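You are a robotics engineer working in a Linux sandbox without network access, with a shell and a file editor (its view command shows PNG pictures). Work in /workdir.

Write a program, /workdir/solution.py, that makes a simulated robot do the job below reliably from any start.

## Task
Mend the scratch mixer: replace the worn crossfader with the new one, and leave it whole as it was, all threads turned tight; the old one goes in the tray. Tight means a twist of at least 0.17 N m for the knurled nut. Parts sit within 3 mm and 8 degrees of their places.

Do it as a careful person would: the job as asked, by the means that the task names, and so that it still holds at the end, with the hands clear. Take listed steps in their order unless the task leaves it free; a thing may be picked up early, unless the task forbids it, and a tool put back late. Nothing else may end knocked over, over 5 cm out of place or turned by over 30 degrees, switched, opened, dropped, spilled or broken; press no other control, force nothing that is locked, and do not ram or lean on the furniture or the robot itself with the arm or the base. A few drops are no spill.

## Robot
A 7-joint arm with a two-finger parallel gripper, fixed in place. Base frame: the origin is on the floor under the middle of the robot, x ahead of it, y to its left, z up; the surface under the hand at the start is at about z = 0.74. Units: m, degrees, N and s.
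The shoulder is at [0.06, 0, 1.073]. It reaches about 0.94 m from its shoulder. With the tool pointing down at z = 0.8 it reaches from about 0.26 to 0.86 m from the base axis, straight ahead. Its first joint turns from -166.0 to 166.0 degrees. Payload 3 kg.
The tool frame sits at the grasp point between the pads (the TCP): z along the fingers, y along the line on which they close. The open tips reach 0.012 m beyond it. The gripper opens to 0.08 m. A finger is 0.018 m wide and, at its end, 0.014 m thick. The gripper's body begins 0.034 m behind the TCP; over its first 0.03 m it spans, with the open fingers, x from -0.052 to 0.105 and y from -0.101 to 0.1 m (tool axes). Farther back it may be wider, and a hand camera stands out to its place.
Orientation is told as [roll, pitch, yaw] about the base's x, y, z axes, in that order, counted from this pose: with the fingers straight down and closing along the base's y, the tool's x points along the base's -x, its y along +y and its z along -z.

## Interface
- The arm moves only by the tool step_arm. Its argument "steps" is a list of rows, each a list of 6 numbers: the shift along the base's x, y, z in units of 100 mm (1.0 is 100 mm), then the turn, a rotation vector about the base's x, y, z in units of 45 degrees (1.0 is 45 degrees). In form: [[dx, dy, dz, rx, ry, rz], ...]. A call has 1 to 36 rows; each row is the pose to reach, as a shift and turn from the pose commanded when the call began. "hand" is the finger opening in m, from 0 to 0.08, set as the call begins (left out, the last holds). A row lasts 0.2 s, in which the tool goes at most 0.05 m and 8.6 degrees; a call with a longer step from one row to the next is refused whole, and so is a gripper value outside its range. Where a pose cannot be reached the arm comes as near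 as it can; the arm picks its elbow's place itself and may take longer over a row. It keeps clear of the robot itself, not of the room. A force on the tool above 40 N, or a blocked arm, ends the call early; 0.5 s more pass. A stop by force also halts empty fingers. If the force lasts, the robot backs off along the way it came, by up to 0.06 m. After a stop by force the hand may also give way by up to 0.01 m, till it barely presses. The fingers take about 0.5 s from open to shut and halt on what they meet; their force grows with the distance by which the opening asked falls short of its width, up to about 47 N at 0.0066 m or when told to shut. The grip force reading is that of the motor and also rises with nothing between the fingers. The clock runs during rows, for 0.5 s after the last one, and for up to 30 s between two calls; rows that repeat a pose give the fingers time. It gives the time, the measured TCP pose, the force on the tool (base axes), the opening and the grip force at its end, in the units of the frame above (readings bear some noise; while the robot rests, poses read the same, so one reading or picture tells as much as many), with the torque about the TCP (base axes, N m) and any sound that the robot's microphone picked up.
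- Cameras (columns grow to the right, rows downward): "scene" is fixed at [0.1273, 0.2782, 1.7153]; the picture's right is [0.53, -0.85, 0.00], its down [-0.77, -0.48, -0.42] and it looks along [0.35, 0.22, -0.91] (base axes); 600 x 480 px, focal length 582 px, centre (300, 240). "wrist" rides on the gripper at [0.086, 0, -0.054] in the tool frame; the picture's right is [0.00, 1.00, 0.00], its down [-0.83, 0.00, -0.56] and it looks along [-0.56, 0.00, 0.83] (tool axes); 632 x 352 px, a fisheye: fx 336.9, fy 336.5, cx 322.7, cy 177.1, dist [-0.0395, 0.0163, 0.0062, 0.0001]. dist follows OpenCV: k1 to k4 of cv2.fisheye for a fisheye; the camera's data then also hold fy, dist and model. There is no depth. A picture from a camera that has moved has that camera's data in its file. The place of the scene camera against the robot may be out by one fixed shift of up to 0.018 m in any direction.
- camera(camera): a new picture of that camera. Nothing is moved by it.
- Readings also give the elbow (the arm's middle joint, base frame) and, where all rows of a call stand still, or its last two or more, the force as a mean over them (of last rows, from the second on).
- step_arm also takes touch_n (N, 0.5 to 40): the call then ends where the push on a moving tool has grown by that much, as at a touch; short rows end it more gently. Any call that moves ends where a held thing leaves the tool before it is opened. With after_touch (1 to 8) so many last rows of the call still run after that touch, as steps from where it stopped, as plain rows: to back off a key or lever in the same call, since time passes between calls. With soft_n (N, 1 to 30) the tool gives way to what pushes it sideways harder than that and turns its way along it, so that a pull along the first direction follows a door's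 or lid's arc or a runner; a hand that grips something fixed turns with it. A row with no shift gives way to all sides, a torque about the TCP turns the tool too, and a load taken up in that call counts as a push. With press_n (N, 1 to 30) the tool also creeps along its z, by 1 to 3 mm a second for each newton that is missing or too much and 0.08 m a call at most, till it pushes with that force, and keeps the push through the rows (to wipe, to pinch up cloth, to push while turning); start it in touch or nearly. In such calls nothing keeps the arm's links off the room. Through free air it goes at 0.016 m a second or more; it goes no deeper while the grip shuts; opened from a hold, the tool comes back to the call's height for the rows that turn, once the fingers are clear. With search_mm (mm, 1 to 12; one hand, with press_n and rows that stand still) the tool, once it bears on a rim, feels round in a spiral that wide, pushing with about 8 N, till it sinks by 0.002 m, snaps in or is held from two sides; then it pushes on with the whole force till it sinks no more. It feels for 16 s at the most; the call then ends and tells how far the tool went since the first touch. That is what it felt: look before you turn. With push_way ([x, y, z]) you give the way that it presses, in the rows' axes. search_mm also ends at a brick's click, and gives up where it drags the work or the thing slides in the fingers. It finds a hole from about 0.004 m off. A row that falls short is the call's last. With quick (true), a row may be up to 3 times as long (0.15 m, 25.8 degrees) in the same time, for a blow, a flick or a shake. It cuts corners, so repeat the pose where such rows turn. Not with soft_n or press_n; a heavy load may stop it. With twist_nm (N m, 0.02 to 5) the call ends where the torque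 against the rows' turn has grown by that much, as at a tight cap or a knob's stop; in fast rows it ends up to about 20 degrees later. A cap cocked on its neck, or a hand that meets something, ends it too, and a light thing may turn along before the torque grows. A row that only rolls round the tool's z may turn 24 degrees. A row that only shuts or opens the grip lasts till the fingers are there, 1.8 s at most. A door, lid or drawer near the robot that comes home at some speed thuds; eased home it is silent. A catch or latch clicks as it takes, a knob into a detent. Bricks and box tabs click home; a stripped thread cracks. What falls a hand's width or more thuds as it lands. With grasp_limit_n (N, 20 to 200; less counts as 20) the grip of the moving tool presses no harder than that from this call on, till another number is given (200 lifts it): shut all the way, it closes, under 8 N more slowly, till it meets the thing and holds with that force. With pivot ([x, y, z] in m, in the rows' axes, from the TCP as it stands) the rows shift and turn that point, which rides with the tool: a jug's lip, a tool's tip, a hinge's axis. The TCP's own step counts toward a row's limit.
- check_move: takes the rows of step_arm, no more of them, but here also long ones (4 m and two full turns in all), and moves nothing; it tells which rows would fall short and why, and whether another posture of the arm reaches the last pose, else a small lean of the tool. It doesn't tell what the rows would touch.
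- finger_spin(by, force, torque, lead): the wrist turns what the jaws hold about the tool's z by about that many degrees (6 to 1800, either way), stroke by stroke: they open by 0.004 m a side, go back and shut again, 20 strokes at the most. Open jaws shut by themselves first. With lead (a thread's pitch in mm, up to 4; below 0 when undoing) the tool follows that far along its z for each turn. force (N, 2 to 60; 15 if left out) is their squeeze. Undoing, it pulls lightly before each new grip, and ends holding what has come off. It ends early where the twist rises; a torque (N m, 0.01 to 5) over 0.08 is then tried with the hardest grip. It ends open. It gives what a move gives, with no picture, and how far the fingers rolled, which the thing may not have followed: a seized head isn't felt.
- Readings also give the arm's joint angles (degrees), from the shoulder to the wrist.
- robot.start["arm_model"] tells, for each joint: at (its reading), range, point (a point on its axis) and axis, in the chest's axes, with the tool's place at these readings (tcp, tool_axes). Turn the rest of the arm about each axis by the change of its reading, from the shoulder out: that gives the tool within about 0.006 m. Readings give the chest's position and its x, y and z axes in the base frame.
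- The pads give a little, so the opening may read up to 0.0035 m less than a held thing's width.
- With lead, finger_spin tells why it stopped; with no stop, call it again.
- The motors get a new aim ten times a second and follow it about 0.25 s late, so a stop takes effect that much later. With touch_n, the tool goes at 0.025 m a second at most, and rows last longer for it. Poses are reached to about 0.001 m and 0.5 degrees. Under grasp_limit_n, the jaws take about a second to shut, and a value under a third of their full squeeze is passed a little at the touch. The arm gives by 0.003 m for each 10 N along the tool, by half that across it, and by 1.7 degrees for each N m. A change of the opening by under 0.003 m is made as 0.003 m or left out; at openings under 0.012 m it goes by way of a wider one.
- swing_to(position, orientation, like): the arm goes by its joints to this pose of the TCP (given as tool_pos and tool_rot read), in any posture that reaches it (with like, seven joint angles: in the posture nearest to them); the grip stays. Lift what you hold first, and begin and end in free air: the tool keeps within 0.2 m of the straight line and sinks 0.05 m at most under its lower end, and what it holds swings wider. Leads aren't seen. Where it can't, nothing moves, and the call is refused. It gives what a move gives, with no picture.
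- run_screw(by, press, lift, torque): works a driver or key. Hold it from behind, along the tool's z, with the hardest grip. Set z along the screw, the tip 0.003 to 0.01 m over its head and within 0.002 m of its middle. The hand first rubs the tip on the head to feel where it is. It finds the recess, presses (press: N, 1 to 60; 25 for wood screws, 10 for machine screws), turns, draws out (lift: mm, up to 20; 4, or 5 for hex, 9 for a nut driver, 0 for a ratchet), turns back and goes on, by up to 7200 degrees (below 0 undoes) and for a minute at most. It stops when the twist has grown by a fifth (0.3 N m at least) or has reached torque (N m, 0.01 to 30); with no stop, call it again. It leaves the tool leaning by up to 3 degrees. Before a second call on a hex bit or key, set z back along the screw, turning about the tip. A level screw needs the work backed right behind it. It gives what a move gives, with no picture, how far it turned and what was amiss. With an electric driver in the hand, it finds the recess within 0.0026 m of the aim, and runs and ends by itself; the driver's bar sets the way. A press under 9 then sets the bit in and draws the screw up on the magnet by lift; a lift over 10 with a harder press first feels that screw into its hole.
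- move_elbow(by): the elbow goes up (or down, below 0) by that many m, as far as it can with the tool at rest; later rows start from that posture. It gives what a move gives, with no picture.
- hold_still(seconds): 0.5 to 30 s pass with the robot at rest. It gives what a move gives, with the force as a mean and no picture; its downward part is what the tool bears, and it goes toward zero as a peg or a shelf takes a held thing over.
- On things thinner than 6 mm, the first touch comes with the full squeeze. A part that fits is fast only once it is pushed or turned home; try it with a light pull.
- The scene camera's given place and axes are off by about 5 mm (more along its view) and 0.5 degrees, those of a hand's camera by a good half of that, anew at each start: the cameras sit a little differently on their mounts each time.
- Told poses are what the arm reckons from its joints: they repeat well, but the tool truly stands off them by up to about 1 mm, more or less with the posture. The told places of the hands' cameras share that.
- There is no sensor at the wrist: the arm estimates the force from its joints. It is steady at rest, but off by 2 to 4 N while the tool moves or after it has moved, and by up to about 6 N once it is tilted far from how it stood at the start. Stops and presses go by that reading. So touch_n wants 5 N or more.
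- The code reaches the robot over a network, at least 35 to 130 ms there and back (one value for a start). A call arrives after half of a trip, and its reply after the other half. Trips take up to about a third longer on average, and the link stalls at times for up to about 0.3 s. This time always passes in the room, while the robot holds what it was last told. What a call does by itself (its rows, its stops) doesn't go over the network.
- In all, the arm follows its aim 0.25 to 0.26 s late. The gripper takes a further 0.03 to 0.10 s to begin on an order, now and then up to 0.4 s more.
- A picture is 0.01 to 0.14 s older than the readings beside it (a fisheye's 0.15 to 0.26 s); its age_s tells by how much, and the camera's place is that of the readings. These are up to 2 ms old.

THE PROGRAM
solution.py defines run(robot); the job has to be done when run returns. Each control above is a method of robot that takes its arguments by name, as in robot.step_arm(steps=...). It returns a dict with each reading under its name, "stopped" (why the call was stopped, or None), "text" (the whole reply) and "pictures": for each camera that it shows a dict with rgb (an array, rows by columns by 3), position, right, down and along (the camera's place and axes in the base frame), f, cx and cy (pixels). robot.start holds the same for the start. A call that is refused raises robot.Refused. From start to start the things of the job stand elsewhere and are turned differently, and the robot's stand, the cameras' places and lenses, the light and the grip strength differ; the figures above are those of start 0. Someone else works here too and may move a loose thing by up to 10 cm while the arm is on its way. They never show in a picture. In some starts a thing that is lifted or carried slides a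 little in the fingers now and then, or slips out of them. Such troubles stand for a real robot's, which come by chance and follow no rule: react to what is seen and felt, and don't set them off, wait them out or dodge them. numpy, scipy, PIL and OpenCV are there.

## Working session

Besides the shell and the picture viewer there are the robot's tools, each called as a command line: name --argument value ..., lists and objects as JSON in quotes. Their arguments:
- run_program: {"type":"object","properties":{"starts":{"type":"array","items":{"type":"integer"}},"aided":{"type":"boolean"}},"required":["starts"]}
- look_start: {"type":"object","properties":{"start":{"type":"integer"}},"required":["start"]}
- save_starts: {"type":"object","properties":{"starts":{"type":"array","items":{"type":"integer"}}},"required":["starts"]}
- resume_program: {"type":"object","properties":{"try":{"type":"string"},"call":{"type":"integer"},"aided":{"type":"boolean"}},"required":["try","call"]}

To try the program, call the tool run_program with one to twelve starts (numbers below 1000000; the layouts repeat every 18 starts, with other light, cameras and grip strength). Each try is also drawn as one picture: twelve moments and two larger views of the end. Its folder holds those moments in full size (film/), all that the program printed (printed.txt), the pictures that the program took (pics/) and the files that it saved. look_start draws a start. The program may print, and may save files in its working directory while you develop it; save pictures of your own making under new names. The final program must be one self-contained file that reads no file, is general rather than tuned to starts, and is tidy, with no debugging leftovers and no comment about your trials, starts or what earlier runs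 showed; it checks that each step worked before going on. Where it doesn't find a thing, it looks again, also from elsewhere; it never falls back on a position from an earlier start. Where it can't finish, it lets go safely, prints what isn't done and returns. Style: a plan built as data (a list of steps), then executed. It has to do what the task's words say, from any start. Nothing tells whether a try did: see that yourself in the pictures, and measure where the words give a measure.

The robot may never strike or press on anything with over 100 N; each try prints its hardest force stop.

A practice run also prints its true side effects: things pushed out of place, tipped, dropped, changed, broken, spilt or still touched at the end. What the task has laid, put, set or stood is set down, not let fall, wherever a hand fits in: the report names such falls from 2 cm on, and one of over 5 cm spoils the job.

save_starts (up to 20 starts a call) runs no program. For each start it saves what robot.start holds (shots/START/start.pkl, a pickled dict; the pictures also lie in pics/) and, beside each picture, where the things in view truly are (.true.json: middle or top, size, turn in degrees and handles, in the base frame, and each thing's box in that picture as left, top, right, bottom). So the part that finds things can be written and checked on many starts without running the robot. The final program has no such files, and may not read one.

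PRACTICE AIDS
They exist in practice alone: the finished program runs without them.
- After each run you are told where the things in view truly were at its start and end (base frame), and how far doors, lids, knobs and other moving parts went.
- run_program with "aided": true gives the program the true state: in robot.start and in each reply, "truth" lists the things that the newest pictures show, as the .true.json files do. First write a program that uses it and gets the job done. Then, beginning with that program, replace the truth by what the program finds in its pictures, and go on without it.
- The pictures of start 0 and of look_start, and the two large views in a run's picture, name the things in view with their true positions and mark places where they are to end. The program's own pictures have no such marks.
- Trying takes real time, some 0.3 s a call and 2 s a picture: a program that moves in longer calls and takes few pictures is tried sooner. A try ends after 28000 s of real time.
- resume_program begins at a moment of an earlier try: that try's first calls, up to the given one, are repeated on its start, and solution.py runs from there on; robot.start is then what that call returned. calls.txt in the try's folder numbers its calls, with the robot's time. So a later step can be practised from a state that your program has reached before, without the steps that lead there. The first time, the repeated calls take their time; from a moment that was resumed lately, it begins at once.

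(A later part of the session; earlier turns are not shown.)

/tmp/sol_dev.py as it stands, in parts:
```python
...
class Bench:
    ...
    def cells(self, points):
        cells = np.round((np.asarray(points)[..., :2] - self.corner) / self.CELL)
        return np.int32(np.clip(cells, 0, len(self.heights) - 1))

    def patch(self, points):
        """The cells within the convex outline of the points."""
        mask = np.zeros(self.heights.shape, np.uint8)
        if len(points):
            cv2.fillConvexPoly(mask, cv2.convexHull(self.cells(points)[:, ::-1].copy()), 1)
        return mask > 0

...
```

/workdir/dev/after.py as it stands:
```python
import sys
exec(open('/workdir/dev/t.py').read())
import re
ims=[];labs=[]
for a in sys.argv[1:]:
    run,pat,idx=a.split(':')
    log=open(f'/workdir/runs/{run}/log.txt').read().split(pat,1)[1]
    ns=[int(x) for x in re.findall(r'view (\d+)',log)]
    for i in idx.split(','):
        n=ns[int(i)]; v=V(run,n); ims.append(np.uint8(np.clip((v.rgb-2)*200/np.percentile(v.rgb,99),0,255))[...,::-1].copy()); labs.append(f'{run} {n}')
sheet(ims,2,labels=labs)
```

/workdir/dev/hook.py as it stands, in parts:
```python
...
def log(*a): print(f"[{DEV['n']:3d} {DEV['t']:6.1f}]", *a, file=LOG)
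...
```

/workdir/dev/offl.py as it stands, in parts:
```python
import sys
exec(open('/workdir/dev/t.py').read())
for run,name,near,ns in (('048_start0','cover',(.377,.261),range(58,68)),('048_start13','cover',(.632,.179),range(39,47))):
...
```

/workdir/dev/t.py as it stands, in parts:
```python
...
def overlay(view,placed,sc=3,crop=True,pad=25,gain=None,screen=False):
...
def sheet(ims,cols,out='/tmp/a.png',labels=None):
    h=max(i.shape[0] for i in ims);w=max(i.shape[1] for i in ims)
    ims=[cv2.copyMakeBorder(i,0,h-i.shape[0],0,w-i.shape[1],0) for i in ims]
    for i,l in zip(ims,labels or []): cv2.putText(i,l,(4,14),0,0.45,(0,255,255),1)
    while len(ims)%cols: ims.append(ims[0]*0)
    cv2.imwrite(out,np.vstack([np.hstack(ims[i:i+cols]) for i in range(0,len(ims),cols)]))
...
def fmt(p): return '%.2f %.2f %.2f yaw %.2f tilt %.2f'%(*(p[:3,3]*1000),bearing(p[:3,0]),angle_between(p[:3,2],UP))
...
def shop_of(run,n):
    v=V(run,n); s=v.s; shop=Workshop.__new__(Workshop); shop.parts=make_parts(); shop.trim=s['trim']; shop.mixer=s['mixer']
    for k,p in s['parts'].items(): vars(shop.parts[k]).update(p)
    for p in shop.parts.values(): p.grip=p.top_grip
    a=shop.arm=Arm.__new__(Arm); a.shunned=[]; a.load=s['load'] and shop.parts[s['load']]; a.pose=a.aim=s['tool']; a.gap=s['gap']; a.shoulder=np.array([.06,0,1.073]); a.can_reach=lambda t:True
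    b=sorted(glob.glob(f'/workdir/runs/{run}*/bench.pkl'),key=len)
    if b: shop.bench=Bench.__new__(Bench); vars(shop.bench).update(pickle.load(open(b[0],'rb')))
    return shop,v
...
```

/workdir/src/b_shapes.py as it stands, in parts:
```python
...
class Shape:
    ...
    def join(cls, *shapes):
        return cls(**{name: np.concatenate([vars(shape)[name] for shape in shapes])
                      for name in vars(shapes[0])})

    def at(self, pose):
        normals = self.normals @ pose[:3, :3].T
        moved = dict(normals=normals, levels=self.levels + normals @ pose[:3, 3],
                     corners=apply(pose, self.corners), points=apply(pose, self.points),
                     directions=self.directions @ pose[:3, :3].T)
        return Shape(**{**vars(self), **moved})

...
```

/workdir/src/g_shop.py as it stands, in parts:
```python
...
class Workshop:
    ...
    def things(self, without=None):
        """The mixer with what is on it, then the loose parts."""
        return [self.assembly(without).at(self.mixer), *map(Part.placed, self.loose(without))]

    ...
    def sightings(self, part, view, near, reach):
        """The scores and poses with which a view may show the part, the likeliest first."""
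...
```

run_program --starts '[112,113,114,115,116,117,118,119,120]'

```text
start 112: the program ran to its end; ended at 910 s after 508 calls; force stops 0; side effects: none; picture: runs/063_start112/film.png
truly, at the start (base frame, m): scratch mixer middle [0.534, 0.285, 0.781], turned -87.0 degrees; fader cover middle [0.458, 0.281, 0.804], turned -87.0 degrees; fader cap middle [0.458, 0.281, 0.824], turned -87.0 degrees; new crossfader middle [0.489, 0.091, 0.751], turned 64.0 degrees; knurled nut middle [0.455, 0.332, 0.82], turned -87.0 degrees; knurled nut middle [0.461, 0.23, 0.82], turned -87.0 degrees; worn crossfader middle [0.458, 0.281, 0.805], turned -87.0 degrees; scrap tray top [0.641, 0.503, 0.744], turned -62.0 degrees; scratch mixer channel one fader middle [0.561, 0.327, 0.801], slid to 0.036 (shut 0.0, open 0.045); scratch mixer channel two fader middle [0.565, 0.247, 0.801], slid to 0.036 (shut 0.0, open 0.045); scratch mixer channel one gain knob middle [0.612, 0.354, 0.803], turned to 0.0 degrees (shut -140.0, open 140.0); scratch mixer channel two gain knob middle [0.619, 0.226, 0.803], turned to 0.0 degrees (shut -140.0, open 140.0)
truly, at the end (base frame, m): scratch mixer middle [0.532, 0.283, 0.781], turned -86.0 degrees; fader cover middle [0.457, 0.279, 0.804], turned -86.0 degrees; fader cap middle [0.456, 0.278, 0.823], turned -87.0 degrees; new crossfader middle [0.456, 0.278, 0.805], turned 94.0 degrees; knurled nut middle [0.453, 0.329, 0.82], turned -132.0 degrees; knurled nut middle [0.459, 0.227, 0.82], turned -118.0 degrees; worn crossfader middle [0.648, 0.493, 0.764], turned -105.0 degrees; scrap tray top [0.641, 0.503, 0.744], turned -62.0 degrees; scratch mixer channel two fader middle [0.564, 0.245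, 0.801], slid to 0.036 (shut 0.0, open 0.045); scratch mixer channel one fader middle [0.559, 0.325, 0.801], slid to 0.036 (shut 0.0, open 0.045); scratch mixer channel two gain knob middle [0.618, 0.224, 0.803], turned to -0.0 degrees (shut -140.0, open 140.0); scratch mixer channel one gain knob middle [0.61, 0.352, 0.803], turned to -0.0 degrees (shut -140.0, open 140.0); spare part holder middle [0.585, 0.11, 0.747], turned -90.0 degrees
truly, parts that move: scratch mixer channel one fader slides from 0 (shut) to 45 (open) mm: 36 at the start, 36 to 36 on the way, 36 at the end; scratch mixer channel two fader slides from 0 (shut) to 45 (open) mm: 36 at the start, 36 to 36 on the way, 36 at the end; scratch mixer channel one gain knob turns from -140 (shut) to 140 (open) degrees: 0 at the start, 0 to 0 on the way, -0 at the end; scratch mixer channel two gain knob turns from -140 (shut) to 140 (open) degrees: 0 at the start, 0 to 0 on the way, -0 at the end
stand the new fader up: the new fader slipped out of the fingers
stand the new fader up: the new fader slipped out of the fingers
plug in the new fader: the new fader slipped out of the fingers
plug in the new fader: the new fader slipped out of the fingers
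plug in the new fader: the new fader slipped out of the fingers
Done: the new fader is in, the mixer is whole and the worn fader is in the tray.
t=910 calls=508 cpu=88

start 113: the program ran to its end; ended at 941 s after 519 calls; force stops 0; side effects: none; picture: runs/063_start113/film.png
truly, at the start (base frame, m): scratch mixer middle [0.583, 0.288, 0.781], turned -89.0 degrees; fader cover middle [0.507, 0.286, 0.804], turned -89.0 degrees; fader cap middle [0.507, 0.286, 0.824], turned -89.0 degrees; new crossfader middle [0.486, 0.094, 0.751], turned 109.0 degrees; knurled nut middle [0.506, 0.337, 0.82], turned -89.0 degrees; knurled nut middle [0.508, 0.235, 0.82], turned -89.0 degrees; worn crossfader middle [0.507, 0.286, 0.805], turned -89.0 degrees; scrap tray top [0.59, 0.522, 0.744], turned -90.0 degrees; scratch mixer channel two fader middle [0.613, 0.249, 0.801], slid to 0.036 (shut 0.0, open 0.045); scratch mixer channel one fader middle [0.611, 0.329, 0.801], slid to 0.036 (shut 0.0, open 0.045); scratch mixer channel two gain knob middle [0.666, 0.226, 0.803], turned to 0.0 degrees (shut -140.0, open 140.0); scratch mixer channel one gain knob middle [0.663, 0.354, 0.803], turned to 0.0 degrees (shut -140.0, open 140.0); spare part holder middle [0.585, 0.11, 0.747], turned -90.0 degrees; tray middle [0.59, 0.522, 0.752], turned -90.0 degrees
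truly, at the end (base frame, m): scratch mixer middle [0.579, 0.29, 0.781], turned -90.0 degrees; fader cover middle [0.504, 0.291, 0.804], turned -90.0 degrees; fader cap middle [0.503, 0.291, 0.823], turned -90.0 degrees; knurled nut middle [0.503, 0.342, 0.82], turned -155.0 degrees; knurled nut middle [0.503, 0.24, 0.82], turned -143.0 degrees; worn crossfader middle [0.592, 0.514, 0.764], turned -135.0 degrees; scrap tray top [0.591, 0.523, 0.744], turned -90.0 degrees; scratch mixer channel two fader middle [0.609, 0.25, 0.801], slid to 0.036 (shut 0.0, open 0.045); scratch mixer channel one fader middle [0.609, 0.33, 0.801], slid to 0.036 (shut 0.0, open 0.045); spare part holder middle [0.585, 0.11, 0.747], turned -90.0 degrees; scratch mixer channel two gain knob middle [0.661, 0.226, 0.803], turned to -0.0 degrees (shut -140.0, open 140.0)
truly, parts that move: scratch mixer channel two fader slides from 0 (shut) to 45 (open) mm: 36 at the start, 36 to 36 on the way, 36 at the end; scratch mixer channel one fader slides from 0 (shut) to 45 (open) mm: 36 at the start, 36 to 36 on the way, 36 at the end; scratch mixer channel two gain knob turns from -140 (shut) to 140 (open) degrees: 0 at the start, 0 to 0 on the way, -0 at the end; scratch mixer channel one gain knob turns from -140 (shut) to 140 (open) degrees: 0 at the start, 0 to 0 on the way, -0 at the end
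pull off the cap: the cap slipped out of the fingers
undo the right nut: the right nut slipped out of the fingers
stand the new fader up: the new fader slipped out of the fingers
stand the new fader up: the new fader slipped out of the fingers
stand the new fader up: the right nut is no use as a stand
Done: the new fader is in, the mixer is whole and the worn fader is in the tray.
t=940 calls=519 cpu=84

start 114: the program ran to its end; ended at 828 s after 444 calls; force stops 0; side effects: none; picture: runs/063_start114/film.png
truly, at the start (base frame, m): scratch mixer middle [0.514, 0.431, 0.781], turned -87.0 degrees; fader cover middle [0.438, 0.427, 0.804], turned -87.0 degrees; fader cap middle [0.438, 0.427, 0.824], turned -87.0 degrees; new crossfader middle [0.623, 0.198, 0.751], turned 41.0 degrees; knurled nut middle [0.435, 0.478, 0.82], turned -87.0 degrees; knurled nut middle [0.44, 0.376, 0.82], turned -87.0 degrees; worn crossfader middle [0.438, 0.427, 0.805], turned -87.0 degrees; scrap tray top [0.535, 0.631, 0.744], turned -82.0 degrees
truly, at the end (base frame, m): scratch mixer middle [0.513, 0.431, 0.781], turned -87.0 degrees; fader cover middle [0.438, 0.428, 0.804], turned -87.0 degrees; fader cap middle [0.437, 0.428, 0.823], turned -87.0 degrees; new crossfader middle [0.437, 0.428, 0.805], turned -87.0 degrees; knurled nut middle [0.435, 0.479, 0.82], turned -162.0 degrees; knurled nut middle [0.439, 0.377, 0.82], turned -112.0 degrees; worn crossfader middle [0.536, 0.619, 0.764], turned -120.0 degrees; scrap tray top [0.536, 0.631, 0.744], turned -82.0 degrees; scratch mixer channel two fader middle [0.544, 0.393, 0.801], slid to 0.036 (shut 0.0, open 0.045); spare part holder middle [0.535, 0.26, 0.747], turned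 -90.0 degrees; scratch mixer channel one fader middle [0.541, 0.473, 0.801], slid to 0.036 (shut 0.0, open 0.045); scratch mixer channel two gain knob middle [0.598, 0.371, 0.803], turned to 0.0 degrees (shut -140.0, open 140.0)
truly, parts that move: scratch mixer channel one fader slides from 0 (shut) to 45 (open) mm: 36 at the start, 36 to 36 on the way, 36 at the end; scratch mixer channel two fader slides from 0 (shut) to 45 (open) mm: 36 at the start, 36 to 36 on the way, 36 at the end; scratch mixer channel one gain knob turns from -140 (shut) to 140 (open) degrees: 0 at the start, 0 to 0 on the way, 0 at the end; scratch mixer channel two gain knob turns from -140 (shut) to 140 (open) degrees: 0 at the start, 0 to 0 on the way, 0 at the end
stand the new fader up: the new fader slipped out of the fingers
stand the new fader up: the new fader slipped out of the fingers
lift off the cover: the cover slipped out of the fingers
lift off the cover: the cover slipped out of the fingers
Done: the new fader is in, the mixer is whole and the worn fader is in the tray.
t=828 calls=444 cpu=68

start 115: the program ran to its end; ended at 796 s after 444 calls; force stops 0; side effects: none; picture: runs/063_start115/film.png
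truly, at the start (base frame, m): scratch mixer middle [0.657, 0.383, 0.781], turned -85.0 degrees; fader cover middle [0.581, 0.376, 0.804], turned -85.0 degrees; fader cap middle [0.581, 0.376, 0.824], turned -85.0 degrees; new crossfader middle [0.674, 0.088, 0.751], turned -74.0 degrees; knurled nut middle [0.576, 0.427, 0.82], turned -85.0 degrees; knurled nut middle [0.586, 0.325, 0.82], turned -85.0 degrees; worn crossfader middle [0.581, 0.376, 0.805], turned -85.0 degrees; scrap tray top [0.628, 0.59, 0.744], turned -83.0 degrees; scratch mixer channel one fader middle [0.682, 0.426, 0.801], slid to 0.036 (shut 0.0, open 0.045); scratch mixer channel two fader middle [0.69, 0.346, 0.801], slid to 0.036 (shut 0.0, open 0.045); spare part holder middle [0.585, 0.21, 0.747], turned -90.0 degrees; tray middle [0.628, 0.59, 0.752], turned -83.0 degrees; scratch mixer channel one gain knob middle [0.732, 0.455, 0.803], turned to 0.0 degrees (shut -140.0, open 140.0); scratch mixer channel two gain knob middle [0.745, 0.327, 0.803], turned to 0.0 degrees (shut -140.0, open 140.0)
truly, at the end (base frame, m): scratch mixer middle [0.653, 0.381, 0.781], turned -85.0 degrees; fader cover middle [0.578, 0.375, 0.804], turned -84.0 degrees; fader cap middle [0.578, 0.374, 0.824], turned -85.0 degrees; new crossfader middle [0.578, 0.374, 0.805], turned 95.0 degrees; knurled nut middle [0.573, 0.425, 0.82], turned -138.0 degrees; knurled nut middle [0.582, 0.323, 0.82], turned -96.0 degrees; worn crossfader middle [0.623, 0.588, 0.759], turned -136.0 degrees; scrap tray top [0.628, 0.59, 0.744], turned -83.0 degrees; spare part holder middle [0.585, 0.21, 0.747], turned -90.0 degrees
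truly, parts that move: scratch mixer channel one fader slides from 0 (shut) to 45 (open) mm: 36 at the start, 36 to 36 on the way, 36 at the end; scratch mixer channel two fader slides from 0 (shut) to 45 (open) mm: 36 at the start, 36 to 36 on the way, 36 at the end; scratch mixer channel one gain knob turns from -140 (shut) to 140 (open) degrees: 0 at the start, 0 to 0 on the way, -0 at the end; scratch mixer channel two gain knob turns from -140 (shut) to 140 (open) degrees: 0 at the start, 0 to 0 on the way, -0 at the end
stand the new fader up: the new fader slipped out of the fingers
stand the new fader up: the new fader slipped out of the fingers
stand the new fader up: the new fader slipped out of the fingers
stand the new fader up: the new fader slipped out of the fingers
Done: the new fader is in, the mixer is whole and the worn fader is in the tray.
t=796 calls=444 cpu=77

start 116: the program ran to its end; ended at 970 s after 524 calls; force stops 0; side effects: none; picture: runs/063_start116/film.png
truly, at the start (base frame, m): scratch mixer middle [0.672, 0.458, 0.781], turned -95.0 degrees; fader cover middle [0.596, 0.464, 0.804], turned -95.0 degrees; fader cap middle [0.596, 0.464, 0.824], turned -95.0 degrees; new crossfader middle [0.578, 0.275, 0.751], turned 170.0 degrees; knurled nut middle [0.6, 0.515, 0.82], turned -95.0 degrees; knurled nut middle [0.592, 0.413, 0.82], turned -95.0 degrees; worn crossfader middle [0.596, 0.464, 0.805], turned -95.0 degrees; scrap tray top [0.555, 0.661, 0.744], turned -90.0 degrees
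truly, at the end (base frame, m): scratch mixer middle [0.673, 0.456, 0.781], turned -94.0 degrees; fader cover middle [0.598, 0.461, 0.804], turned -94.0 degrees; fader cap middle [0.597, 0.462, 0.823], turned -94.0 degrees; new crossfader middle [0.597, 0.462, 0.805], turned -94.0 degrees; knurled nut middle [0.601, 0.513, 0.82], turned 178.0 degrees; knurled nut middle [0.593, 0.411, 0.82], turned 64.0 degrees; worn crossfader middle [0.573, 0.629, 0.755], turned -134.0 degrees; scrap tray top [0.555, 0.661, 0.744], turned -90.0 degrees
truly, parts that move: scratch mixer channel one fader slides from 0 (shut) to 45 (open) mm: 36 at the start, 36 to 36 on the way, 36 at the end; scratch mixer channel two fader slides from 0 (shut) to 45 (open) mm: 36 at the start, 36 to 36 on the way, 36 at the end; scratch mixer channel one gain knob turns from -140 (shut) to 140 (open) degrees: 0 at the start, 0 to 0 on the way, 0 at the end; scratch mixer channel two gain knob turns from -140 (shut) to 140 (open) degrees: 0 at the start, 0 to 0 on the way, 0 at the end
stand the new fader up: the new fader slipped out of the fingers
stand the new fader up: the new fader slipped out of the fingers
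stand the new fader up: the new fader is not to be found
stand the new fader up: the new fader slipped out of the fingers
stand the new fader up: the new fader slipped out of the fingers
Done: the new fader is in, the mixer is whole and the worn fader is in the tray.
t=970 calls=524 cpu=125

start 117: the program ran to its end; ended at 814 s after 449 calls; force stops 0; side effects: none; picture: runs/063_start117/film.png
truly, at the start (base frame, m): scratch mixer middle [0.623, 0.301, 0.781], turned -110.0 degrees; fader cover middle [0.551, 0.327, 0.804], turned -110.0 degrees; fader cap middle [0.551, 0.327, 0.824], turned -110.0 degrees; new crossfader middle [0.737, 0.008, 0.751], turned -70.0 degrees; knurled nut middle [0.569, 0.375, 0.82], turned -110.0 degrees; knurled nut middle [0.534, 0.279, 0.82], turned -110.0 degrees; worn crossfader middle [0.551, 0.327, 0.805], turned -110.0 degrees; scrap tray top [0.663, 0.53, 0.744], turned -97.0 degrees; scratch mixer channel two fader middle [0.637, 0.253, 0.801], slid to 0.036 (shut 0.0, open 0.045); scratch mixer channel two gain knob middle [0.678, 0.213, 0.803], turned to 0.0 degrees (shut -140.0, open 140.0); scratch mixer channel one fader middle [0.664, 0.329, 0.801], slid to 0.036 (shut 0.0, open 0.045); spare part holder middle [0.635, 0.11, 0.747], turned -90.0 degrees; scratch mixer channel one gain knob middle [0.722, 0.333, 0.803], turned to 0.0 degrees (shut -140.0, open 140.0)
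truly, at the end (base frame, m): scratch mixer middle [0.623, 0.302, 0.781], turned -110.0 degrees; fader cover middle [0.552, 0.329, 0.804], turned -110.0 degrees; fader cap middle [0.552, 0.328, 0.823], turned -110.0 degrees; new crossfader middle [0.551, 0.328, 0.805], turned -110.0 degrees; knurled nut middle [0.569, 0.376, 0.82], turned 168.0 degrees; knurled nut middle [0.534, 0.28, 0.82], turned -165.0 degrees; worn crossfader middle [0.662, 0.513, 0.764], turned -135.0 degrees; scrap tray top [0.663, 0.53, 0.744], turned -97.0 degrees; scratch mixer channel two fader middle [0.636, 0.254, 0.801], slid to 0.036 (shut 0.0, open 0.045); scratch mixer channel two gain knob middle [0.677, 0.213, 0.803], turned to 0.0 degrees (shut -140.0, open 140.0)
truly, parts that move: scratch mixer channel two fader slides from 0 (shut) to 45 (open) mm: 36 at the start, 36 to 36 on the way, 36 at the end; scratch mixer channel two gain knob turns from -140 (shut) to 140 (open) degrees: 0 at the start, 0 to 0 on the way, 0 at the end; scratch mixer channel one fader slides from 0 (shut) to 45 (open) mm: 36 at the start, 36 to 36 on the way, 36 at the end; scratch mixer channel one gain knob turns from -140 (shut) to 140 (open) degrees: 0 at the start, 0 to 0 on the way, 0 at the end
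stand the new fader up: the new fader slipped out of the fingers
stand the new fader up: the new fader slipped out of the fingers
stand the new fader up: the new fader slipped out of the fingers
stand the new fader up: the new fader slipped out of the fingers
Done: the new fader is in, the mixer is whole and the worn fader is in the tray.
t=814 calls=449 cpu=72

start 118: the program ran to its end; ended at 1098 s after 679 calls; force stops 0; side effects: fader cap on the floor; picture: runs/063_start118/film.png
truly, at the start (base frame, m): scratch mixer middle [0.73, -0.121, 0.781], turned -134.0 degrees; fader cover middle [0.674, -0.068, 0.804], turned -134.0 degrees; fader cap middle [0.674, -0.068, 0.824], turned -134.0 degrees; new crossfader middle [0.636, -0.324, 0.751], turned 162.0 degrees; knurled nut middle [0.71, -0.031, 0.82], turned -134.0 degrees; knurled nut middle [0.639, -0.105, 0.82], turned -134.0 degrees; worn crossfader middle [0.674, -0.068, 0.805], turned -134.0 degrees; scrap tray top [0.82, 0.048, 0.744], turned -128.0 degrees
truly, at the end (base frame, m): scratch mixer middle [0.728, -0.118, 0.781], turned -134.0 degrees; fader cover middle [0.674, -0.065, 0.804], turned -134.0 degrees; new crossfader middle [0.674, -0.066, 0.805], turned -134.0 degrees; knurled nut middle [0.709, -0.029, 0.82], turned 163.0 degrees; knurled nut middle [0.638, -0.102, 0.82], turned 177.0 degrees; worn crossfader middle [0.793, 0.049, 0.755], turned -93.0 degrees; scrap tray top [0.819, 0.049, 0.744], turned -128.0 degrees; end cap middle [0.095, -0.491, 0.76], turned -135.0 degrees; foam grip middle [0.134, -0.53, 0.76], turned 138.0 degrees; handle parts holder middle [0.134, -0.53, 0.748], turned -135.0 degrees; handle stem middle [0.175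, -0.569, 0.757], turned -70.0 degrees; felt ring middle [0.315, -0.371, 0.749], turned -135.0 degrees
truly, parts that move: scratch mixer channel one fader slides from 0 (shut) to 45 (open) mm: 36 at the start, 36 to 36 on the way, 36 at the end; scratch mixer channel two fader slides from 0 (shut) to 45 (open) mm: 36 at the start, 36 to 36 on the way, 36 at the end; scratch mixer channel one gain knob turns from -140 (shut) to 140 (open) degrees: 0 at the start, 0 to 11.6 on the way, 11.6 at the end; scratch mixer channel two gain knob turns from -140 (shut) to 140 (open) degrees: 0 at the start, 0 to 0 on the way, -0 at the end
stand the new fader up: the new fader slipped out of the fingers
put the worn fader in the tray: the worn fader slipped out of the fingers
push the cap on: the cap slipped out of the fingers
push the cap on: the cap is no longer where it was
push the cap on: the fingers met something on their way to the cap
push the cap on: the cap is no longer where it was
push the cap on: the cap is no longer where it was
push the cap on: the cap is no longer where it was
push the cap on: the cap is no longer where it was
push the cap on: the fingers met something on their way to the cap
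push the cap on: the cap is no longer where it was
push the cap on: the fingers met something on their way to the cap
push the cap on: the cap is no longer where it was
push the cap on: the cap is no longer where it was
push the cap on: the fingers missed the cap
push the cap on: the cap is not to be found
Not done: push the cap on; take the hand away
t=1098 calls=679 cpu=246

start 119: the program ran to its end; ended at 882 s after 464 calls; force stops 0; side effects: none; picture: runs/063_start119/film.png
truly, at the start (base frame, m): scratch mixer middle [0.594, 0.395, 0.781], turned -97.0 degrees; fader cover middle [0.519, 0.405, 0.804], turned -97.0 degrees; fader cap middle [0.519, 0.405, 0.824], turned -97.0 degrees; new crossfader middle [0.724, 0.216, 0.751], turned 178.0 degrees; knurled nut middle [0.526, 0.456, 0.82], turned -97.0 degrees; knurled nut middle [0.512, 0.355, 0.82], turned -97.0 degrees; worn crossfader middle [0.519, 0.405, 0.805], turned -97.0 degrees; scrap tray top [0.618, 0.605, 0.744], turned -99.0 degrees; scratch mixer channel two fader middle [0.618, 0.352, 0.801], slid to 0.036 (shut 0.0, open 0.045); scratch mixer channel two gain knob middle [0.667, 0.321, 0.803], turned to 0.0 degrees (shut -140.0, open 140.0); scratch mixer channel one fader middle [0.629, 0.431, 0.801], slid to 0.036 (shut 0.0, open 0.045); spare part holder middle [0.635, 0.21, 0.747], turned -90.0 degrees; scratch mixer channel one gain knob middle [0.684, 0.448, 0.803], turned to 0.0 degrees (shut -140.0, open 140.0); speaker driver middle [0.585, -0.01, 0.748], turned -90.0 degrees
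truly, at the end (base frame, m): scratch mixer middle [0.594, 0.395, 0.781], turned -97.0 degrees; fader cover middle [0.519, 0.404, 0.804], turned -97.0 degrees; fader cap middle [0.518, 0.404, 0.823], turned -97.0 degrees; new crossfader middle [0.518, 0.404, 0.805], turned -97.0 degrees; knurled nut middle [0.524, 0.454, 0.82], turned -173.0 degrees; knurled nut middle [0.512, 0.353, 0.82], turned 79.0 degrees; worn crossfader middle [0.616, 0.604, 0.759], turned -46.0 degrees; scrap tray top [0.619, 0.606, 0.744], turned -99.0 degrees; scratch mixer channel two fader middle [0.618, 0.352, 0.801], slid to 0.036 (shut 0.0, open 0.045)
truly, parts that move: scratch mixer channel two fader slides from 0 (shut) to 45 (open) mm: 36 at the start, 36 to 36 on the way, 36 at the end; scratch mixer channel two gain knob turns from -140 (shut) to 140 (open) degrees: 0 at the start, 0 to 0 on the way, -0 at the end; scratch mixer channel one fader slides from 0 (shut) to 45 (open) mm: 36 at the start, 36 to 36 on the way, 36 at the end; scratch mixer channel one gain knob turns from -140 (shut) to 140 (open) degrees: 0 at the start, 0 to 0 on the way, -0 at the end
pull off the cap: the cap slipped out of the fingers
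stand the new fader up: the new fader slipped out of the fingers
undo the left nut: the left nut slipped out of the fingers
lift off the cover: the cover slipped out of the fingers
Done: the new fader is in, the mixer is whole and the worn fader is in the tray.
t=882 calls=464 cpu=67

start 120: the program ran to its end; ended at 1002 s after 593 calls; force stops 0; side effects: none; picture: runs/063_start120/film.png
truly, at the start (base frame, m): scratch mixer middle [0.474, 0.456, 0.781], turned -76.0 degrees; fader cover middle [0.4, 0.438, 0.804], turned -76.0 degrees; fader cap middle [0.4, 0.438, 0.824], turned -76.0 degrees; new crossfader middle [0.393, 0.242, 0.751], turned -145.0 degrees; knurled nut middle [0.388, 0.488, 0.82], turned -76.0 degrees; knurled nut middle [0.412, 0.388, 0.82], turned -76.0 degrees; worn crossfader middle [0.4, 0.438, 0.805], turned -76.0 degrees; scrap tray top [0.502, 0.661, 0.744], turned -88.0 degrees
truly, at the end (base frame, m): scratch mixer middle [0.468, 0.454, 0.781], turned -77.0 degrees; fader cover middle [0.393, 0.437, 0.804], turned -77.0 degrees; fader cap middle [0.394, 0.437, 0.823], turned -77.0 degrees; new crossfader middle [0.393, 0.437, 0.805], turned -77.0 degrees; knurled nut middle [0.382, 0.487, 0.82], turned -146.0 degrees; knurled nut middle [0.405, 0.387, 0.82], turned -93.0 degrees; worn crossfader middle [0.519, 0.657, 0.755], turned -141.0 degrees; scrap tray top [0.514, 0.661, 0.744], turned -89.0 degrees; scratch mixer channel two fader middle [0.505, 0.422, 0.801], slid to 0.036 (shut 0.0, open 0.045); spare part holder middle [0.485, 0.26, 0.747], turned -90.0 degrees; scratch mixer channel one fader middle [0.487, 0.5, 0.801], slid to 0.036 (shut 0.0, open 0.045); scratch mixer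 channel two gain knob middle [0.562, 0.41, 0.803], turned to 0.0 degrees (shut -140.0, open 140.0)
truly, parts that move: scratch mixer channel two fader slides from 0 (shut) to 45 (open) mm: 36 at the start, 36 to 36 on the way, 36 at the end; scratch mixer channel one fader slides from 0 (shut) to 45 (open) mm: 36 at the start, 36 to 36 on the way, 36 at the end; scratch mixer channel two gain knob turns from -140 (shut) to 140 (open) degrees: 0 at the start, 0 to 0 on the way, 0 at the end; scratch mixer channel one gain knob turns from -140 (shut) to 140 (open) degrees: 0 at the start, 0 to 0 on the way, 0 at the end
pull off the cap: the cap slipped out of the fingers
pull off the cap: the cap slipped out of the fingers
put the worn fader in the tray: the worn fader slipped out of the fingers
put the worn fader in the tray: the worn fader slipped out of the fingers
put the worn fader in the tray: the worn fader slipped out of the fingers
put the worn fader in the tray: the fingers met something on their way to the worn fader
put the worn fader in the tray: the fingers met something on their way to the worn fader
put the worn fader in the tray: the worn fader is not to be found
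put the worn fader in the tray: the fingers met something on their way to the worn fader
put the worn fader in the tray: the worn fader does not come to rest where it is meant to
do the right nut up tight: the right nut slipped out of the fingers
push the cap on: the cap slipped out of the fingers
Done: the new fader is in, the mixer is whole and the worn fader is in the tray.
t=1002 calls=593 cpu=132
```

```bash
cd /workdir; awk '/DROP cap/{f=1} f' runs/063_start118/log.txt | grep -v " x[0-9]* \|chose\|sightings cap \[\]" | cut -c1-170 | head -60; grep -B6 "DROP cap" runs/063_start118/log.txt | cut -c1-170; python3 dev/after.py "063_start118:DROP cap:0,1,2,3"
```

```text
[377  707.1] >>>>> DROP cap (594.7 -84.9 853.6 yaw -102.6 tilt 0.2)
[378  708.4] !!!!! SETBACK the cap slipped out of the fingers
[382  710.9]    view 70 wrist
[382  710.9] sightings cap [('0.34', '(660.6 -110.3 802.5 yaw 87.0 tilt 90.0)')]
[382  710.9] shows cap False 0.15 ['0.34', '0.21', '0.14'] (621.9 -78.4 853.8 yaw -113.0 tilt 0.2) 
[385  714.5]    view 71 wrist
[385  714.5] sightings cap [('0.40', '(797.2 8.1 751.5 yaw 151.7 tilt 90.0)'), ('0.38', '(748.0 -168.5 802.5 yaw 90.4 tilt 90.0)'), ('0.37', '(818.2 -26.0 751.5 yaw -171.
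[388  721.8]    view 72 wrist
[388  721.8] shows cap False 0.00 ['-0.10'] (621.9 -78.4 853.8 yaw -113.0 tilt 0.2) 
[391  724.1]    view 73 wrist
[391  724.1] shows cap False 0.11 [] (621.9 -78.4 853.8 yaw -113.0 tilt 0.2) 
[394  727.2]    view 74 wrist
[394  727.2] sightings cap [('0.44', '(779.2 8.7 751.5 yaw -179.2 tilt 90.0)'), ('0.44', '(779.2 8.7 751.5 yaw -179.3 tilt 90.0)'), ('0.38', '(722.2 -9.5 802.5 yaw -149.4
[396  734.7]    view 75 wrist
[396  734.7] sightings cap [('0.67', '(855.9 -178.1 747.5 yaw 84.9 tilt 90.0)'), ('0.52', '(799.9 -17.2 751.5 yaw 132.0 tilt 90.0)'), ('0.48', '(729.9 -24.8 802.5 yaw 135
[399  741.7]    view 76 wrist
[399  741.7] sightings cap [('0.56', '(847.7 -177.9 747.5 yaw 94.8 tilt 90.0)'), ('0.50', '(825.1 -202.2 747.5 yaw 97.1 tilt 90.0)'), ('0.31', '(895.0 -208.3 740.0 yaw 14
[399  741.7] shows cap True 0.00 ['0.56', '0.50', '0.31', '0.26', '0.26', '0.23', '0.48', '0.48', '0.48'] (847.7 -177.9 747.5 yaw 94.8 tilt 90.0) 
[399  741.7] none of cost 62.84
[400  741.7]    check would fall short: row 3, 4, 5, 6 (row 3: the arm is stretched; short by 0.008 m and 2.0 degrees; no clear posture reaches the last pose from here; i
[401  741.7]    check would fall short: row 3, 4, 5, 6 (row 3: the arm is stretched; short by 0.008 m and 2.0 degrees; no clear posture reaches the last pose from here; i
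[402  741.7]    check would fall short: row 3, 4, 5, 6 (row 3: the arm is stretched; short by 0.008 m and 2.0 degrees; no clear posture reaches the last pose from here; i
[403  741.7]    check would fall short: row 6, 7, 8, 9 (row 6: the arm is stretched; short by 0.007 m and 7.0 degrees; no clear posture reaches the last pose from here; i
[404  741.7]    check would fall short: row 6, 7, 8, 9 (row 6: the arm is stretched; short by 0.007 m and 7.0 degrees; no clear posture reaches the last pose from here; i
[405  741.7]    check would fall short: row 6, 7, 8, 9 (row 6: the arm is stretched; short by 0.007 m and 7.0 degrees; no clear posture reaches the last pose from here; i
[406  741.7]    check would fall short: row 3, 4, 5, 6, 7 (row 3: the arm is stretched; short by 0.005 m and 2.0 degrees; no clear posture reaches the last pose from here
[409  750.2]    view 77 wrist
[409  750.2] shows cap False 0.00 [] (847.7 -177.9 747.5 yaw 94.8 tilt 90.0) 
[409  750.2] !!!!! SETBACK the cap is no longer where it was
[414  755.2]    view 78 wrist
[414  755.2] sightings cap [('0.50', '(819.3 -189.9 747.5 yaw -179.1 tilt 90.0)'), ('0.48', '(834.0 -176.0 747.5 yaw -162.3 tilt 90.0)'), ('0.45', '(854.6 -152.3 747.5 ya
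[414  755.2] shows cap False 0.43 ['0.50', '0.48', '0.45', '0.31', '0.42', '0.42'] (847.7 -177.9 747.5 yaw 94.8 tilt 90.0) 
[417  761.0]    view 79 wrist
[417  761.0] sightings cap [('0.57', '(849.9 -178.0 747.5 yaw 91.3 tilt 90.0)'), ('0.51', '(827.5 -200.9 747.5 yaw 92.4 tilt 90.0)'), ('0.32', '(893.9 -186.0 747.5 yaw 96
[417  761.0] shows cap True 0.57 ['0.57', '0.51', '0.32', '0.28', '0.27', '0.49', '0.46', '0.49'] (849.7 -178.0 747.5 yaw 92.4 tilt 90.0) 
[417  761.0] none of cost 63.93
[418  761.0]    check would fall short: row 1, 2, 3, 4 (row 1: the arm is stretched; short by 0.009 m and 2.0 degrees; no clear posture reaches the last pose from here; i
[419  761.0]    check would fall short: row 1, 2, 3, 4 (row 1: the arm is stretched; short by 0.009 m and 2.0 degrees; no clear posture reaches the last pose from here; i
[420  761.0]    check would fall short: row 1, 2, 3, 4 (row 1: the arm is stretched; short by 0.009 m and 2.0 degrees; no clear posture reaches the last pose from here; i
[421  761.0]    check would fall short: row 4, 5, 6, 7 (row 4: the arm is stretched; short by 0.009 m and 8.0 degrees; no clear posture reaches the last pose from here; i
[422  761.0]    check would fall short: row 1, 2, 3, 4, 5 (row 1: the arm is stretched; short by 0.004 m and 1.0 degrees; no clear posture reaches the last pose from here
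[423  761.0]    check would fall short: row 4, 5, 6, 7 (row 4: the arm is stretched; short by 0.009 m and 8.0 degrees; no clear posture reaches the last pose from here; i
[424  761.0]    check would fall short: row 4, 5, 6, 7 (row 4: the arm is stretched; short by 0.009 m and 8.0 degrees; no clear posture reaches the last pose from here; i
[427  769.2]    view 80 wrist
[427  769.2] shows cap False 0.00 [] (849.7 -178.0 747.5 yaw 92.4 tilt 90.0) 
[429  773.4] !!!!! SETBACK the fingers met something on their way to the cap
[434  779.0]    view 81 wrist
[434  779.0] sightings cap [('0.52', '(826.6 -201.0 747.5 yaw 97.7 tilt 90.0)'), ('0.33', '(897.0 -214.8 747.5 yaw -86.4 tilt 90.0)'), ('0.28', '(867.3 -247.2 747.5 yaw -
[434  779.0] shows cap False 0.56 ['0.52', '0.33', '0.28', '0.26', '0.47', '0.44'] (849.7 -178.0 747.5 yaw 92.4 tilt 90.0) 
[437  785.7]    view 82 wrist
[437  785.7] sightings cap [('0.23', '(902.5 -213.5 747.5 yaw -94.5 tilt 90.0)')]
[437  785.7] shows cap False 0.27 ['0.23', '0.29', '0.49'] (849.7 -178.0 747.5 yaw 92.4 tilt 90.0) 
[440  790.4]    view 83 wrist
[440  790.4] sightings cap [('0.57', '(821.2 -202.1 747.5 yaw -87.2 tilt 90.0)'), ('0.57', '(805.5 -218.4 747.5 yaw -88.3 tilt 90.0)'), ('0.41', '(750.7 -283.5 747.5 yaw 
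[443  795.9]    view 84 wrist
[443  795.9] sightings cap [('0.56', '(865.2 -156.6 740.0 yaw 42.2 tilt 0.0)'), ('0.36', '(825.3 -195.1 747.5 yaw 169.2 tilt 90.0)'), ('0.28', '(821.5 -218.6 747.5 yaw 88
[443  795.9] shows cap True 0.50 ['0.56', '0.36', '0.28', '0.26', '0.50', '0.55'] (854.6 -153.3 747.5 yaw 84.3 tilt 90.0) 
[443  795.9] none of cost 68.37
[444  795.9]    check would fall short: row 5, 6, 7, 8 (row 5: the arm is stretched; short by 0.008 m and 3.0 degrees; no clear posture reaches the last pose from here; i
[445  795.9]    check would fall short: row 5, 6, 7, 8 (row 5: the arm is stretched; short by 0.008 m and 3.0 degrees; no clear posture reaches the last pose from here; i
[373  702.2]    x1 {'hand': 0} [487.8, -110.2, 753.9] [0.3, 0.1, 29.7] F [0.3, -0.3, 3.6] gap 14.6 J -4 25 -6 144 16 10 -56 
[374  702.2]    view 69 wrist
[374  702.2] in hand cap True [0.83, 0.81, 0.81] off [-0.1  0.  -0.1] [0. 0. 0.] 
[375  703.6]    x4 {'touch_n': 15} [487.5, -110.1, 762.8] [0.3, 0.1, 29.7] F [-0.7, 0.2, 1.1] gap 14.6 J -3 23 -7 145 15 11 -55 
[376  705.2]    x5  [487.6, -109.4, 809.0] [0.3, 0.1, 29.7] F [0.1, 0.0, 1.4] gap 14.6 J 0 15 -12 147 10 18 -52 
[377  707.1]    x7  [594.6, -84.9, 867.5] [0.1, 0.2, -12.6] F [-1.6, -0.5, 1.1] gap 14.6 J 11 18 -20 128 11 34 -4 
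[377  707.1] >>>>> DROP cap (594.7 -84.9 853.6 yaw -102.6 tilt 0.2)
```

View /tmp/a.png

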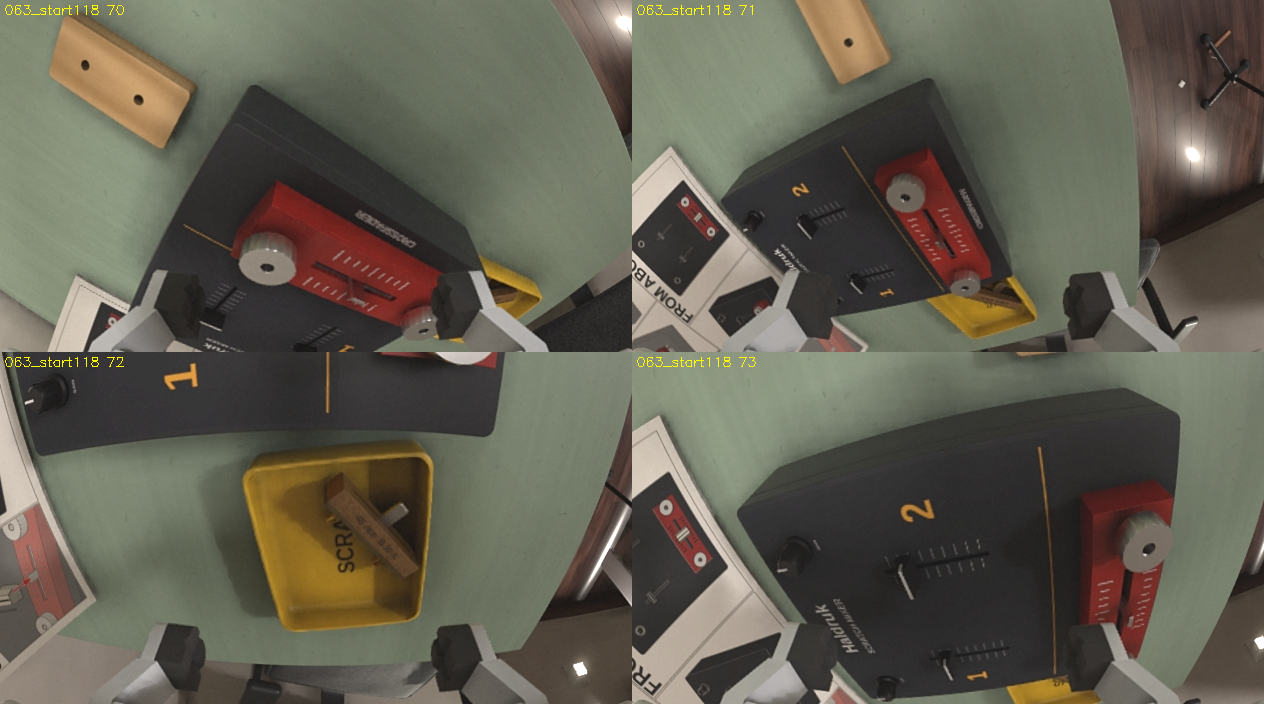

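```bash
cd /workdir; python3 - <<'E'
import glob,re
rows=[]
for f in sorted(glob.glob('runs/0[456]*/log.txt')):
    L=open(f).read().split('\n')
    for i,l in enumerate(L):
        m=re.search(r'chose cost ([\d.]+)',l)
        if m and float(m.group(1))>7:
            prev=' '.join(L[max(0,i-12):i]); 
            nxt=[x for x in L[i+1:i+22] if 'SETBACK' in x or 'in hand' in x or 'chose' in x]
            out=nxt[0][13:75] if nxt else ''
            if len(nxt)>1 and 'in hand' in nxt[0] and 'SETBACK' in nxt[1]: out+=' THEN '+nxt[1][27:70]
            rows.append((float(m.group(1)),f[5:17],out))
for r in sorted(rows):
    if 'chose' not in r[2]: print('%.1f'%r[0],r[1],r[2][:90])
E
```

```text
7.1 063_start119 in hand new fader True [0.78, 0.76, 0.69] off [ 0.5  0.  -0.6]
7.2 048_start5/l !!!!! SETBACK the new fader is not to be found
7.4 047_start12/ in hand cap True [0.79, 0.83, 0.82] off [-0.3  0.  -0.5] [0. 0
7.5 063_start120 in hand worn fader True [0.22, 0.25, 0.53] off [0.6 0.  0.1] [ THEN the worn fader slipped
7.5 063_start120 in hand worn fader False [0.24, 0.47, 0.36] off [-0.2  0.  -0. THEN the worn fader slipped
7.7 053_start91/ in hand new fader True [0.81, 0.79, 0.79] off [-0.2  0.   0.4]
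8.2 047_start7/l in hand cap True [0.73, 0.74, 0.73] off [-0.3  0.   0.6] [0. 0
8.3 047_start7/l in hand right nut True [0.78, 0.86, 0.86] off [-0.1  0.   0.1]
8.3 061_start111 in hand cover True [0.92, 0.89, 0.89] off [0.6 0.  0.1] [0. 0.
8.3 053_start93/ in hand left nut True [0.74, 0.68, 0.66] off [-0.5  0.   0.2] 
8.7 056_start94/ in hand right nut True [0.86, 0.92, 0.92] off [-0.1  0.   0.5] THEN the right nut slipped 
8.8 047_start4/l in hand cap True [0.76, 0.76, 0.74] off [0.2 0.  0.8] [0. 0. 0
8.9 056_start94/ in hand right nut True [0.88, 0.81, 0.81] off [0.2 0.  0.2] [0 THEN the right nut slipped 
9.4 061_start110 in hand cover True [0.88, 0.82, 0.82] off [-0.   0.  -0.1] [0.
9.5 061_start108 !!!!! SETBACK the cover is no longer where it was
9.6 061_start110 in hand cover True [0.92, 0.87, 0.87] off [ 0.1  0.  -0. ] [0.
11.0 048_start5/l !!!!! SETBACK the fingers met something on their way to the ne
11.9 048_start5/l !!!!! SETBACK the fingers met something on their way to the ne
12.5 063_start112 in hand new fader True [0.89, 0.92, 0.92] off [-0.4  0.  -0.1]
12.8 056_start94/ in hand right nut True [0.88, 0.88, 0.8] off [-1.8  0.2  1.7]  THEN the right nut slipped 
13.4 052_start13/ in hand cover True [0.78, 0.63, 0.63] off [0.4 0.  0.5] [0. 0.
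13.5 051_start5/l !!!!! SETBACK the fingers met something on their way to the ne
13.6 063_start120 !!!!! SETBACK the fingers met something on their way to the wo
13.6 046_start100 !!!!! SETBACK the fingers met something on their way to the ri
14.9 051_start5/l in hand new fader True [0.76, 0.76, 0.76] off [-0.2  0.  -0.2]
15.1 046_start100 in hand right nut True [0.58, 0.62, 0.35] off [-0.7  0.   0.1]
15.2 048_start5/l !!!!! SETBACK the fingers met something on their way to the ne
15.4 053_start91/ in hand worn fader True [0.68, 0.67, 0.52] off [2.5 0.  3.9] [
15.6 063_start120 !!!!! SETBACK the fingers met something on their way to the wo
16.7 048_start14/ in hand new fader True [0.82, 0.81, 0.57] off [0.4 0.  1.5] [0
17.9 050_start13/ !!!!! SETBACK the fingers met something on their way to the co
19.1 063_start120 !!!!! SETBACK the fingers met something on their way to the wo
19.9 058_start94/ in hand right nut False [0.23, 0.24, 0.32] off [-0.5  0.  -0.3
19.9 058_start94/ in hand right nut False [0.25, 0.23, 0.22] off [ 0.1  0.  -0.4 THEN the right nut is not r
20.2 063_start120 in hand worn fader True [0.82, 0.82, 0.58] off [-2.9  0.1  0.6
20.3 050_start13/ !!!!! SETBACK the fingers met something on their way to the co
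21.6 050_start13/ !!!!! SETBACK the cover is no longer where it was
21.7 056_start94/ !!!!! SETBACK the fingers met something on their way to the ri
21.7 056_start94/ in hand right nut False [0.25, 0.25, 0.17] off [ 0.  0. -0.] [ THEN the right nut is not r
21.7 050_start13/ !!!!! SETBACK the cover is no longer where it was
21.7 050_start13/ !!!!! SETBACK the cover is no longer where it was
21.7 050_start13/ !!!!! SETBACK the cover is no longer where it was
21.7 050_start13/ !!!!! SETBACK the cover is no longer where it was
21.7 050_start13/ !!!!! SETBACK the cover is no longer where it was
21.7 050_start13/ !!!!! SETBACK the cover is no longer where it was
22.2 050_start13/ !!!!! SETBACK the cover is no longer where it was
22.5 056_start94/ in hand right nut False [0.26, 0.26, 0.22] off [-0.5  0.  -0.1 THEN the right nut is not r
23.4 056_start94/ !!!!! SETBACK the fingers met something on their way to the ri
23.7 056_start94/ !!!!! SETBACK the fingers met something on their way to the ri
23.7 056_start94/ !!!!! SETBACK the right nut is no longer where it was
23.9 056_start94/ !!!!! SETBACK the fingers met something on their way to the ri
24.4 056_start94/ !!!!! SETBACK the fingers met something on their way to the ri
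25.7 053_start94/ !!!!! SETBACK the right nut is no longer where it was
26.1 053_start94/ !!!!! SETBACK the right nut is no longer where it was
27.2 053_start94/ !!!!! SETBACK the right nut is no longer where it was
27.4 053_start94/ !!!!! SETBACK the right nut is no longer where it was
27.4 063_start118 !!!!! SETBACK the cap is no longer where it was
28.0 053_start94/ !!!!! SETBACK the right nut is no longer where it was
28.1 053_start94/ !!!!! SETBACK the right nut is no longer where it was
28.2 053_start94/ !!!!! SETBACK the fingers met something on their way to the ri
28.9 053_start94/ !!!!! SETBACK the right nut is no longer where it was
29.9 053_start94/ !!!!! SETBACK the right nut is no longer where it was
54.6 063_start118 !!!!! SETBACK the cap is no longer where it was
55.8 063_start118 !!!!! SETBACK the fingers met something on their way to the ca
56.1 063_start118 !!!!! SETBACK the fingers met something on their way to the ca
56.7 063_start118 !!!!! SETBACK the cap is no longer where it was
58.2 063_start118 !!!!! SETBACK the cap is no longer where it was
60.2 063_start118 !!!!! SETBACK the cap is no longer where it was
71.4 063_start118 !!!!! SETBACK the fingers met something on their way to the ca
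71.9 063_start118 !!!!! SETBACK the cap is no longer where it was
75.1 063_start118 !!!!! SETBACK the cap is no longer where it was
```

```bash
cd /workdir; python3 - <<'E'
exec(open('/workdir/dev/t.py').read())
ims=[]
for r in (112,113,115,116,118,120):
    shop,v=shop_of(f'063_start{r}',14)
    h=shop.bench.heights; im=np.zeros(h.shape+(3,),np.uint8); im[shop.bench.table]=(60,90,60)
    im[h>0]=(200,120,0); im[h>=.06]=(0,200,200); im[h>=.09]=(0,120,255); im[h>=.13]=(0,0,255); im[~shop.bench.table]//=3
    for s in shop.things(): im[shop.bench.patch(s.corners)]=(120,120,120)
    if r==118:
        for p in ((.85,-.178),(.8212,-.202),(.8546,-.153)): im[tuple(shop.bench.cells(np.array(p)))]=255
    a=shop.bench.cells(np.array([.15,-.6])); b=shop.bench.cells(np.array([1.0,.85]))
    ims.append(cv2.resize(im[a[0]:b[0],a[1]:b[1]][::-1,::-1].copy(),None,fx=1.6,fy=1.6,interpolation=0))
sheet(ims,3)
E
```

```text
(no output)
```

View /tmp/a.png

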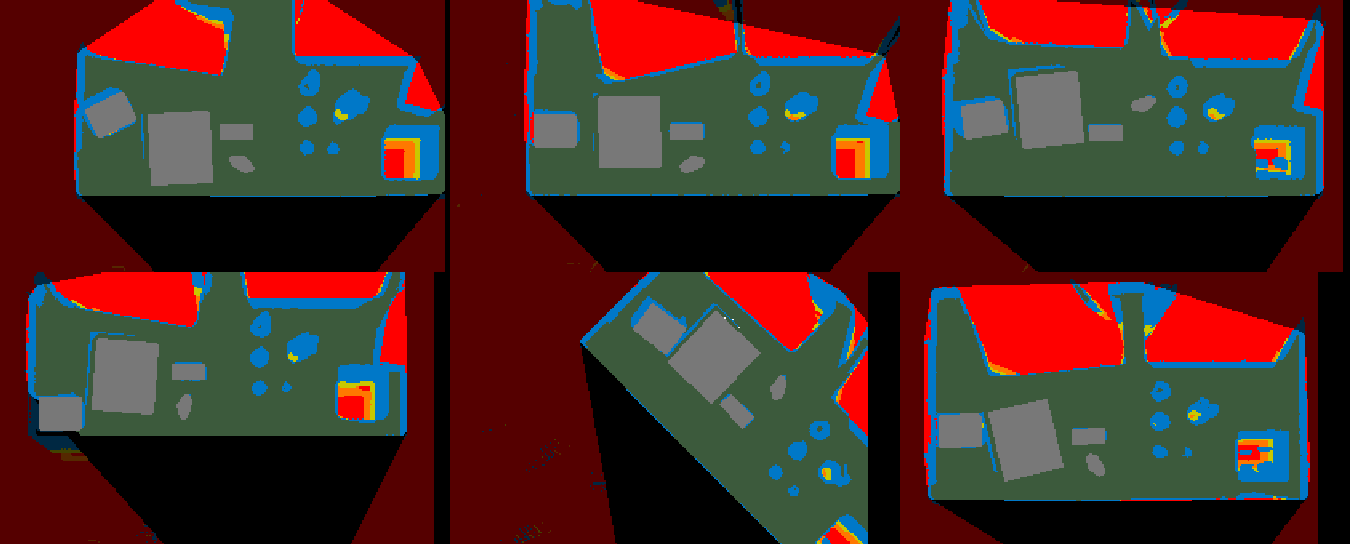

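```bash
cd /workdir; python3 - <<'E'
exec(open('/workdir/dev/t.py').read())
ims=[]
for n,pl in ((75,(.856,-.178)),(76,(.848,-.178)),(79,(.85,-.178)),(84,(.8652,-.1566))):
    shop,v=shop_of('063_start118',n); c=shop.parts['cap']
    f=shop.sightings(c,v,np.array([*pl,.74]),.05)
    print(n,[(round(s,2),fmt(q)) for s,q in f[:2]])
    ims.append(overlay(v,c.shape.at(f[0][1]),sc=400,pad=70))
sheet(ims,4)
E
```

```text
75 [(0.67, '855.63 -178.03 747.50 yaw 90.07 tilt 90.00'), (0.57, '840.51 -203.38 751.90 yaw 63.00 tilt 90.00')]
76 [(0.56, '847.68 -177.98 747.50 yaw 94.60 tilt 90.00'), (0.5, '825.09 -202.22 747.50 yaw 97.14 tilt 90.00')]
79 [(0.57, '850.03 -177.86 747.50 yaw 89.81 tilt 90.00'), (0.52, '830.01 -198.61 747.50 yaw 90.73 tilt 90.00')]
84 [(0.58, '858.10 -158.46 740.00 yaw 133.26 tilt 0.00'), (0.54, '861.30 -151.54 740.00 yaw 44.48 tilt 0.00')]
```

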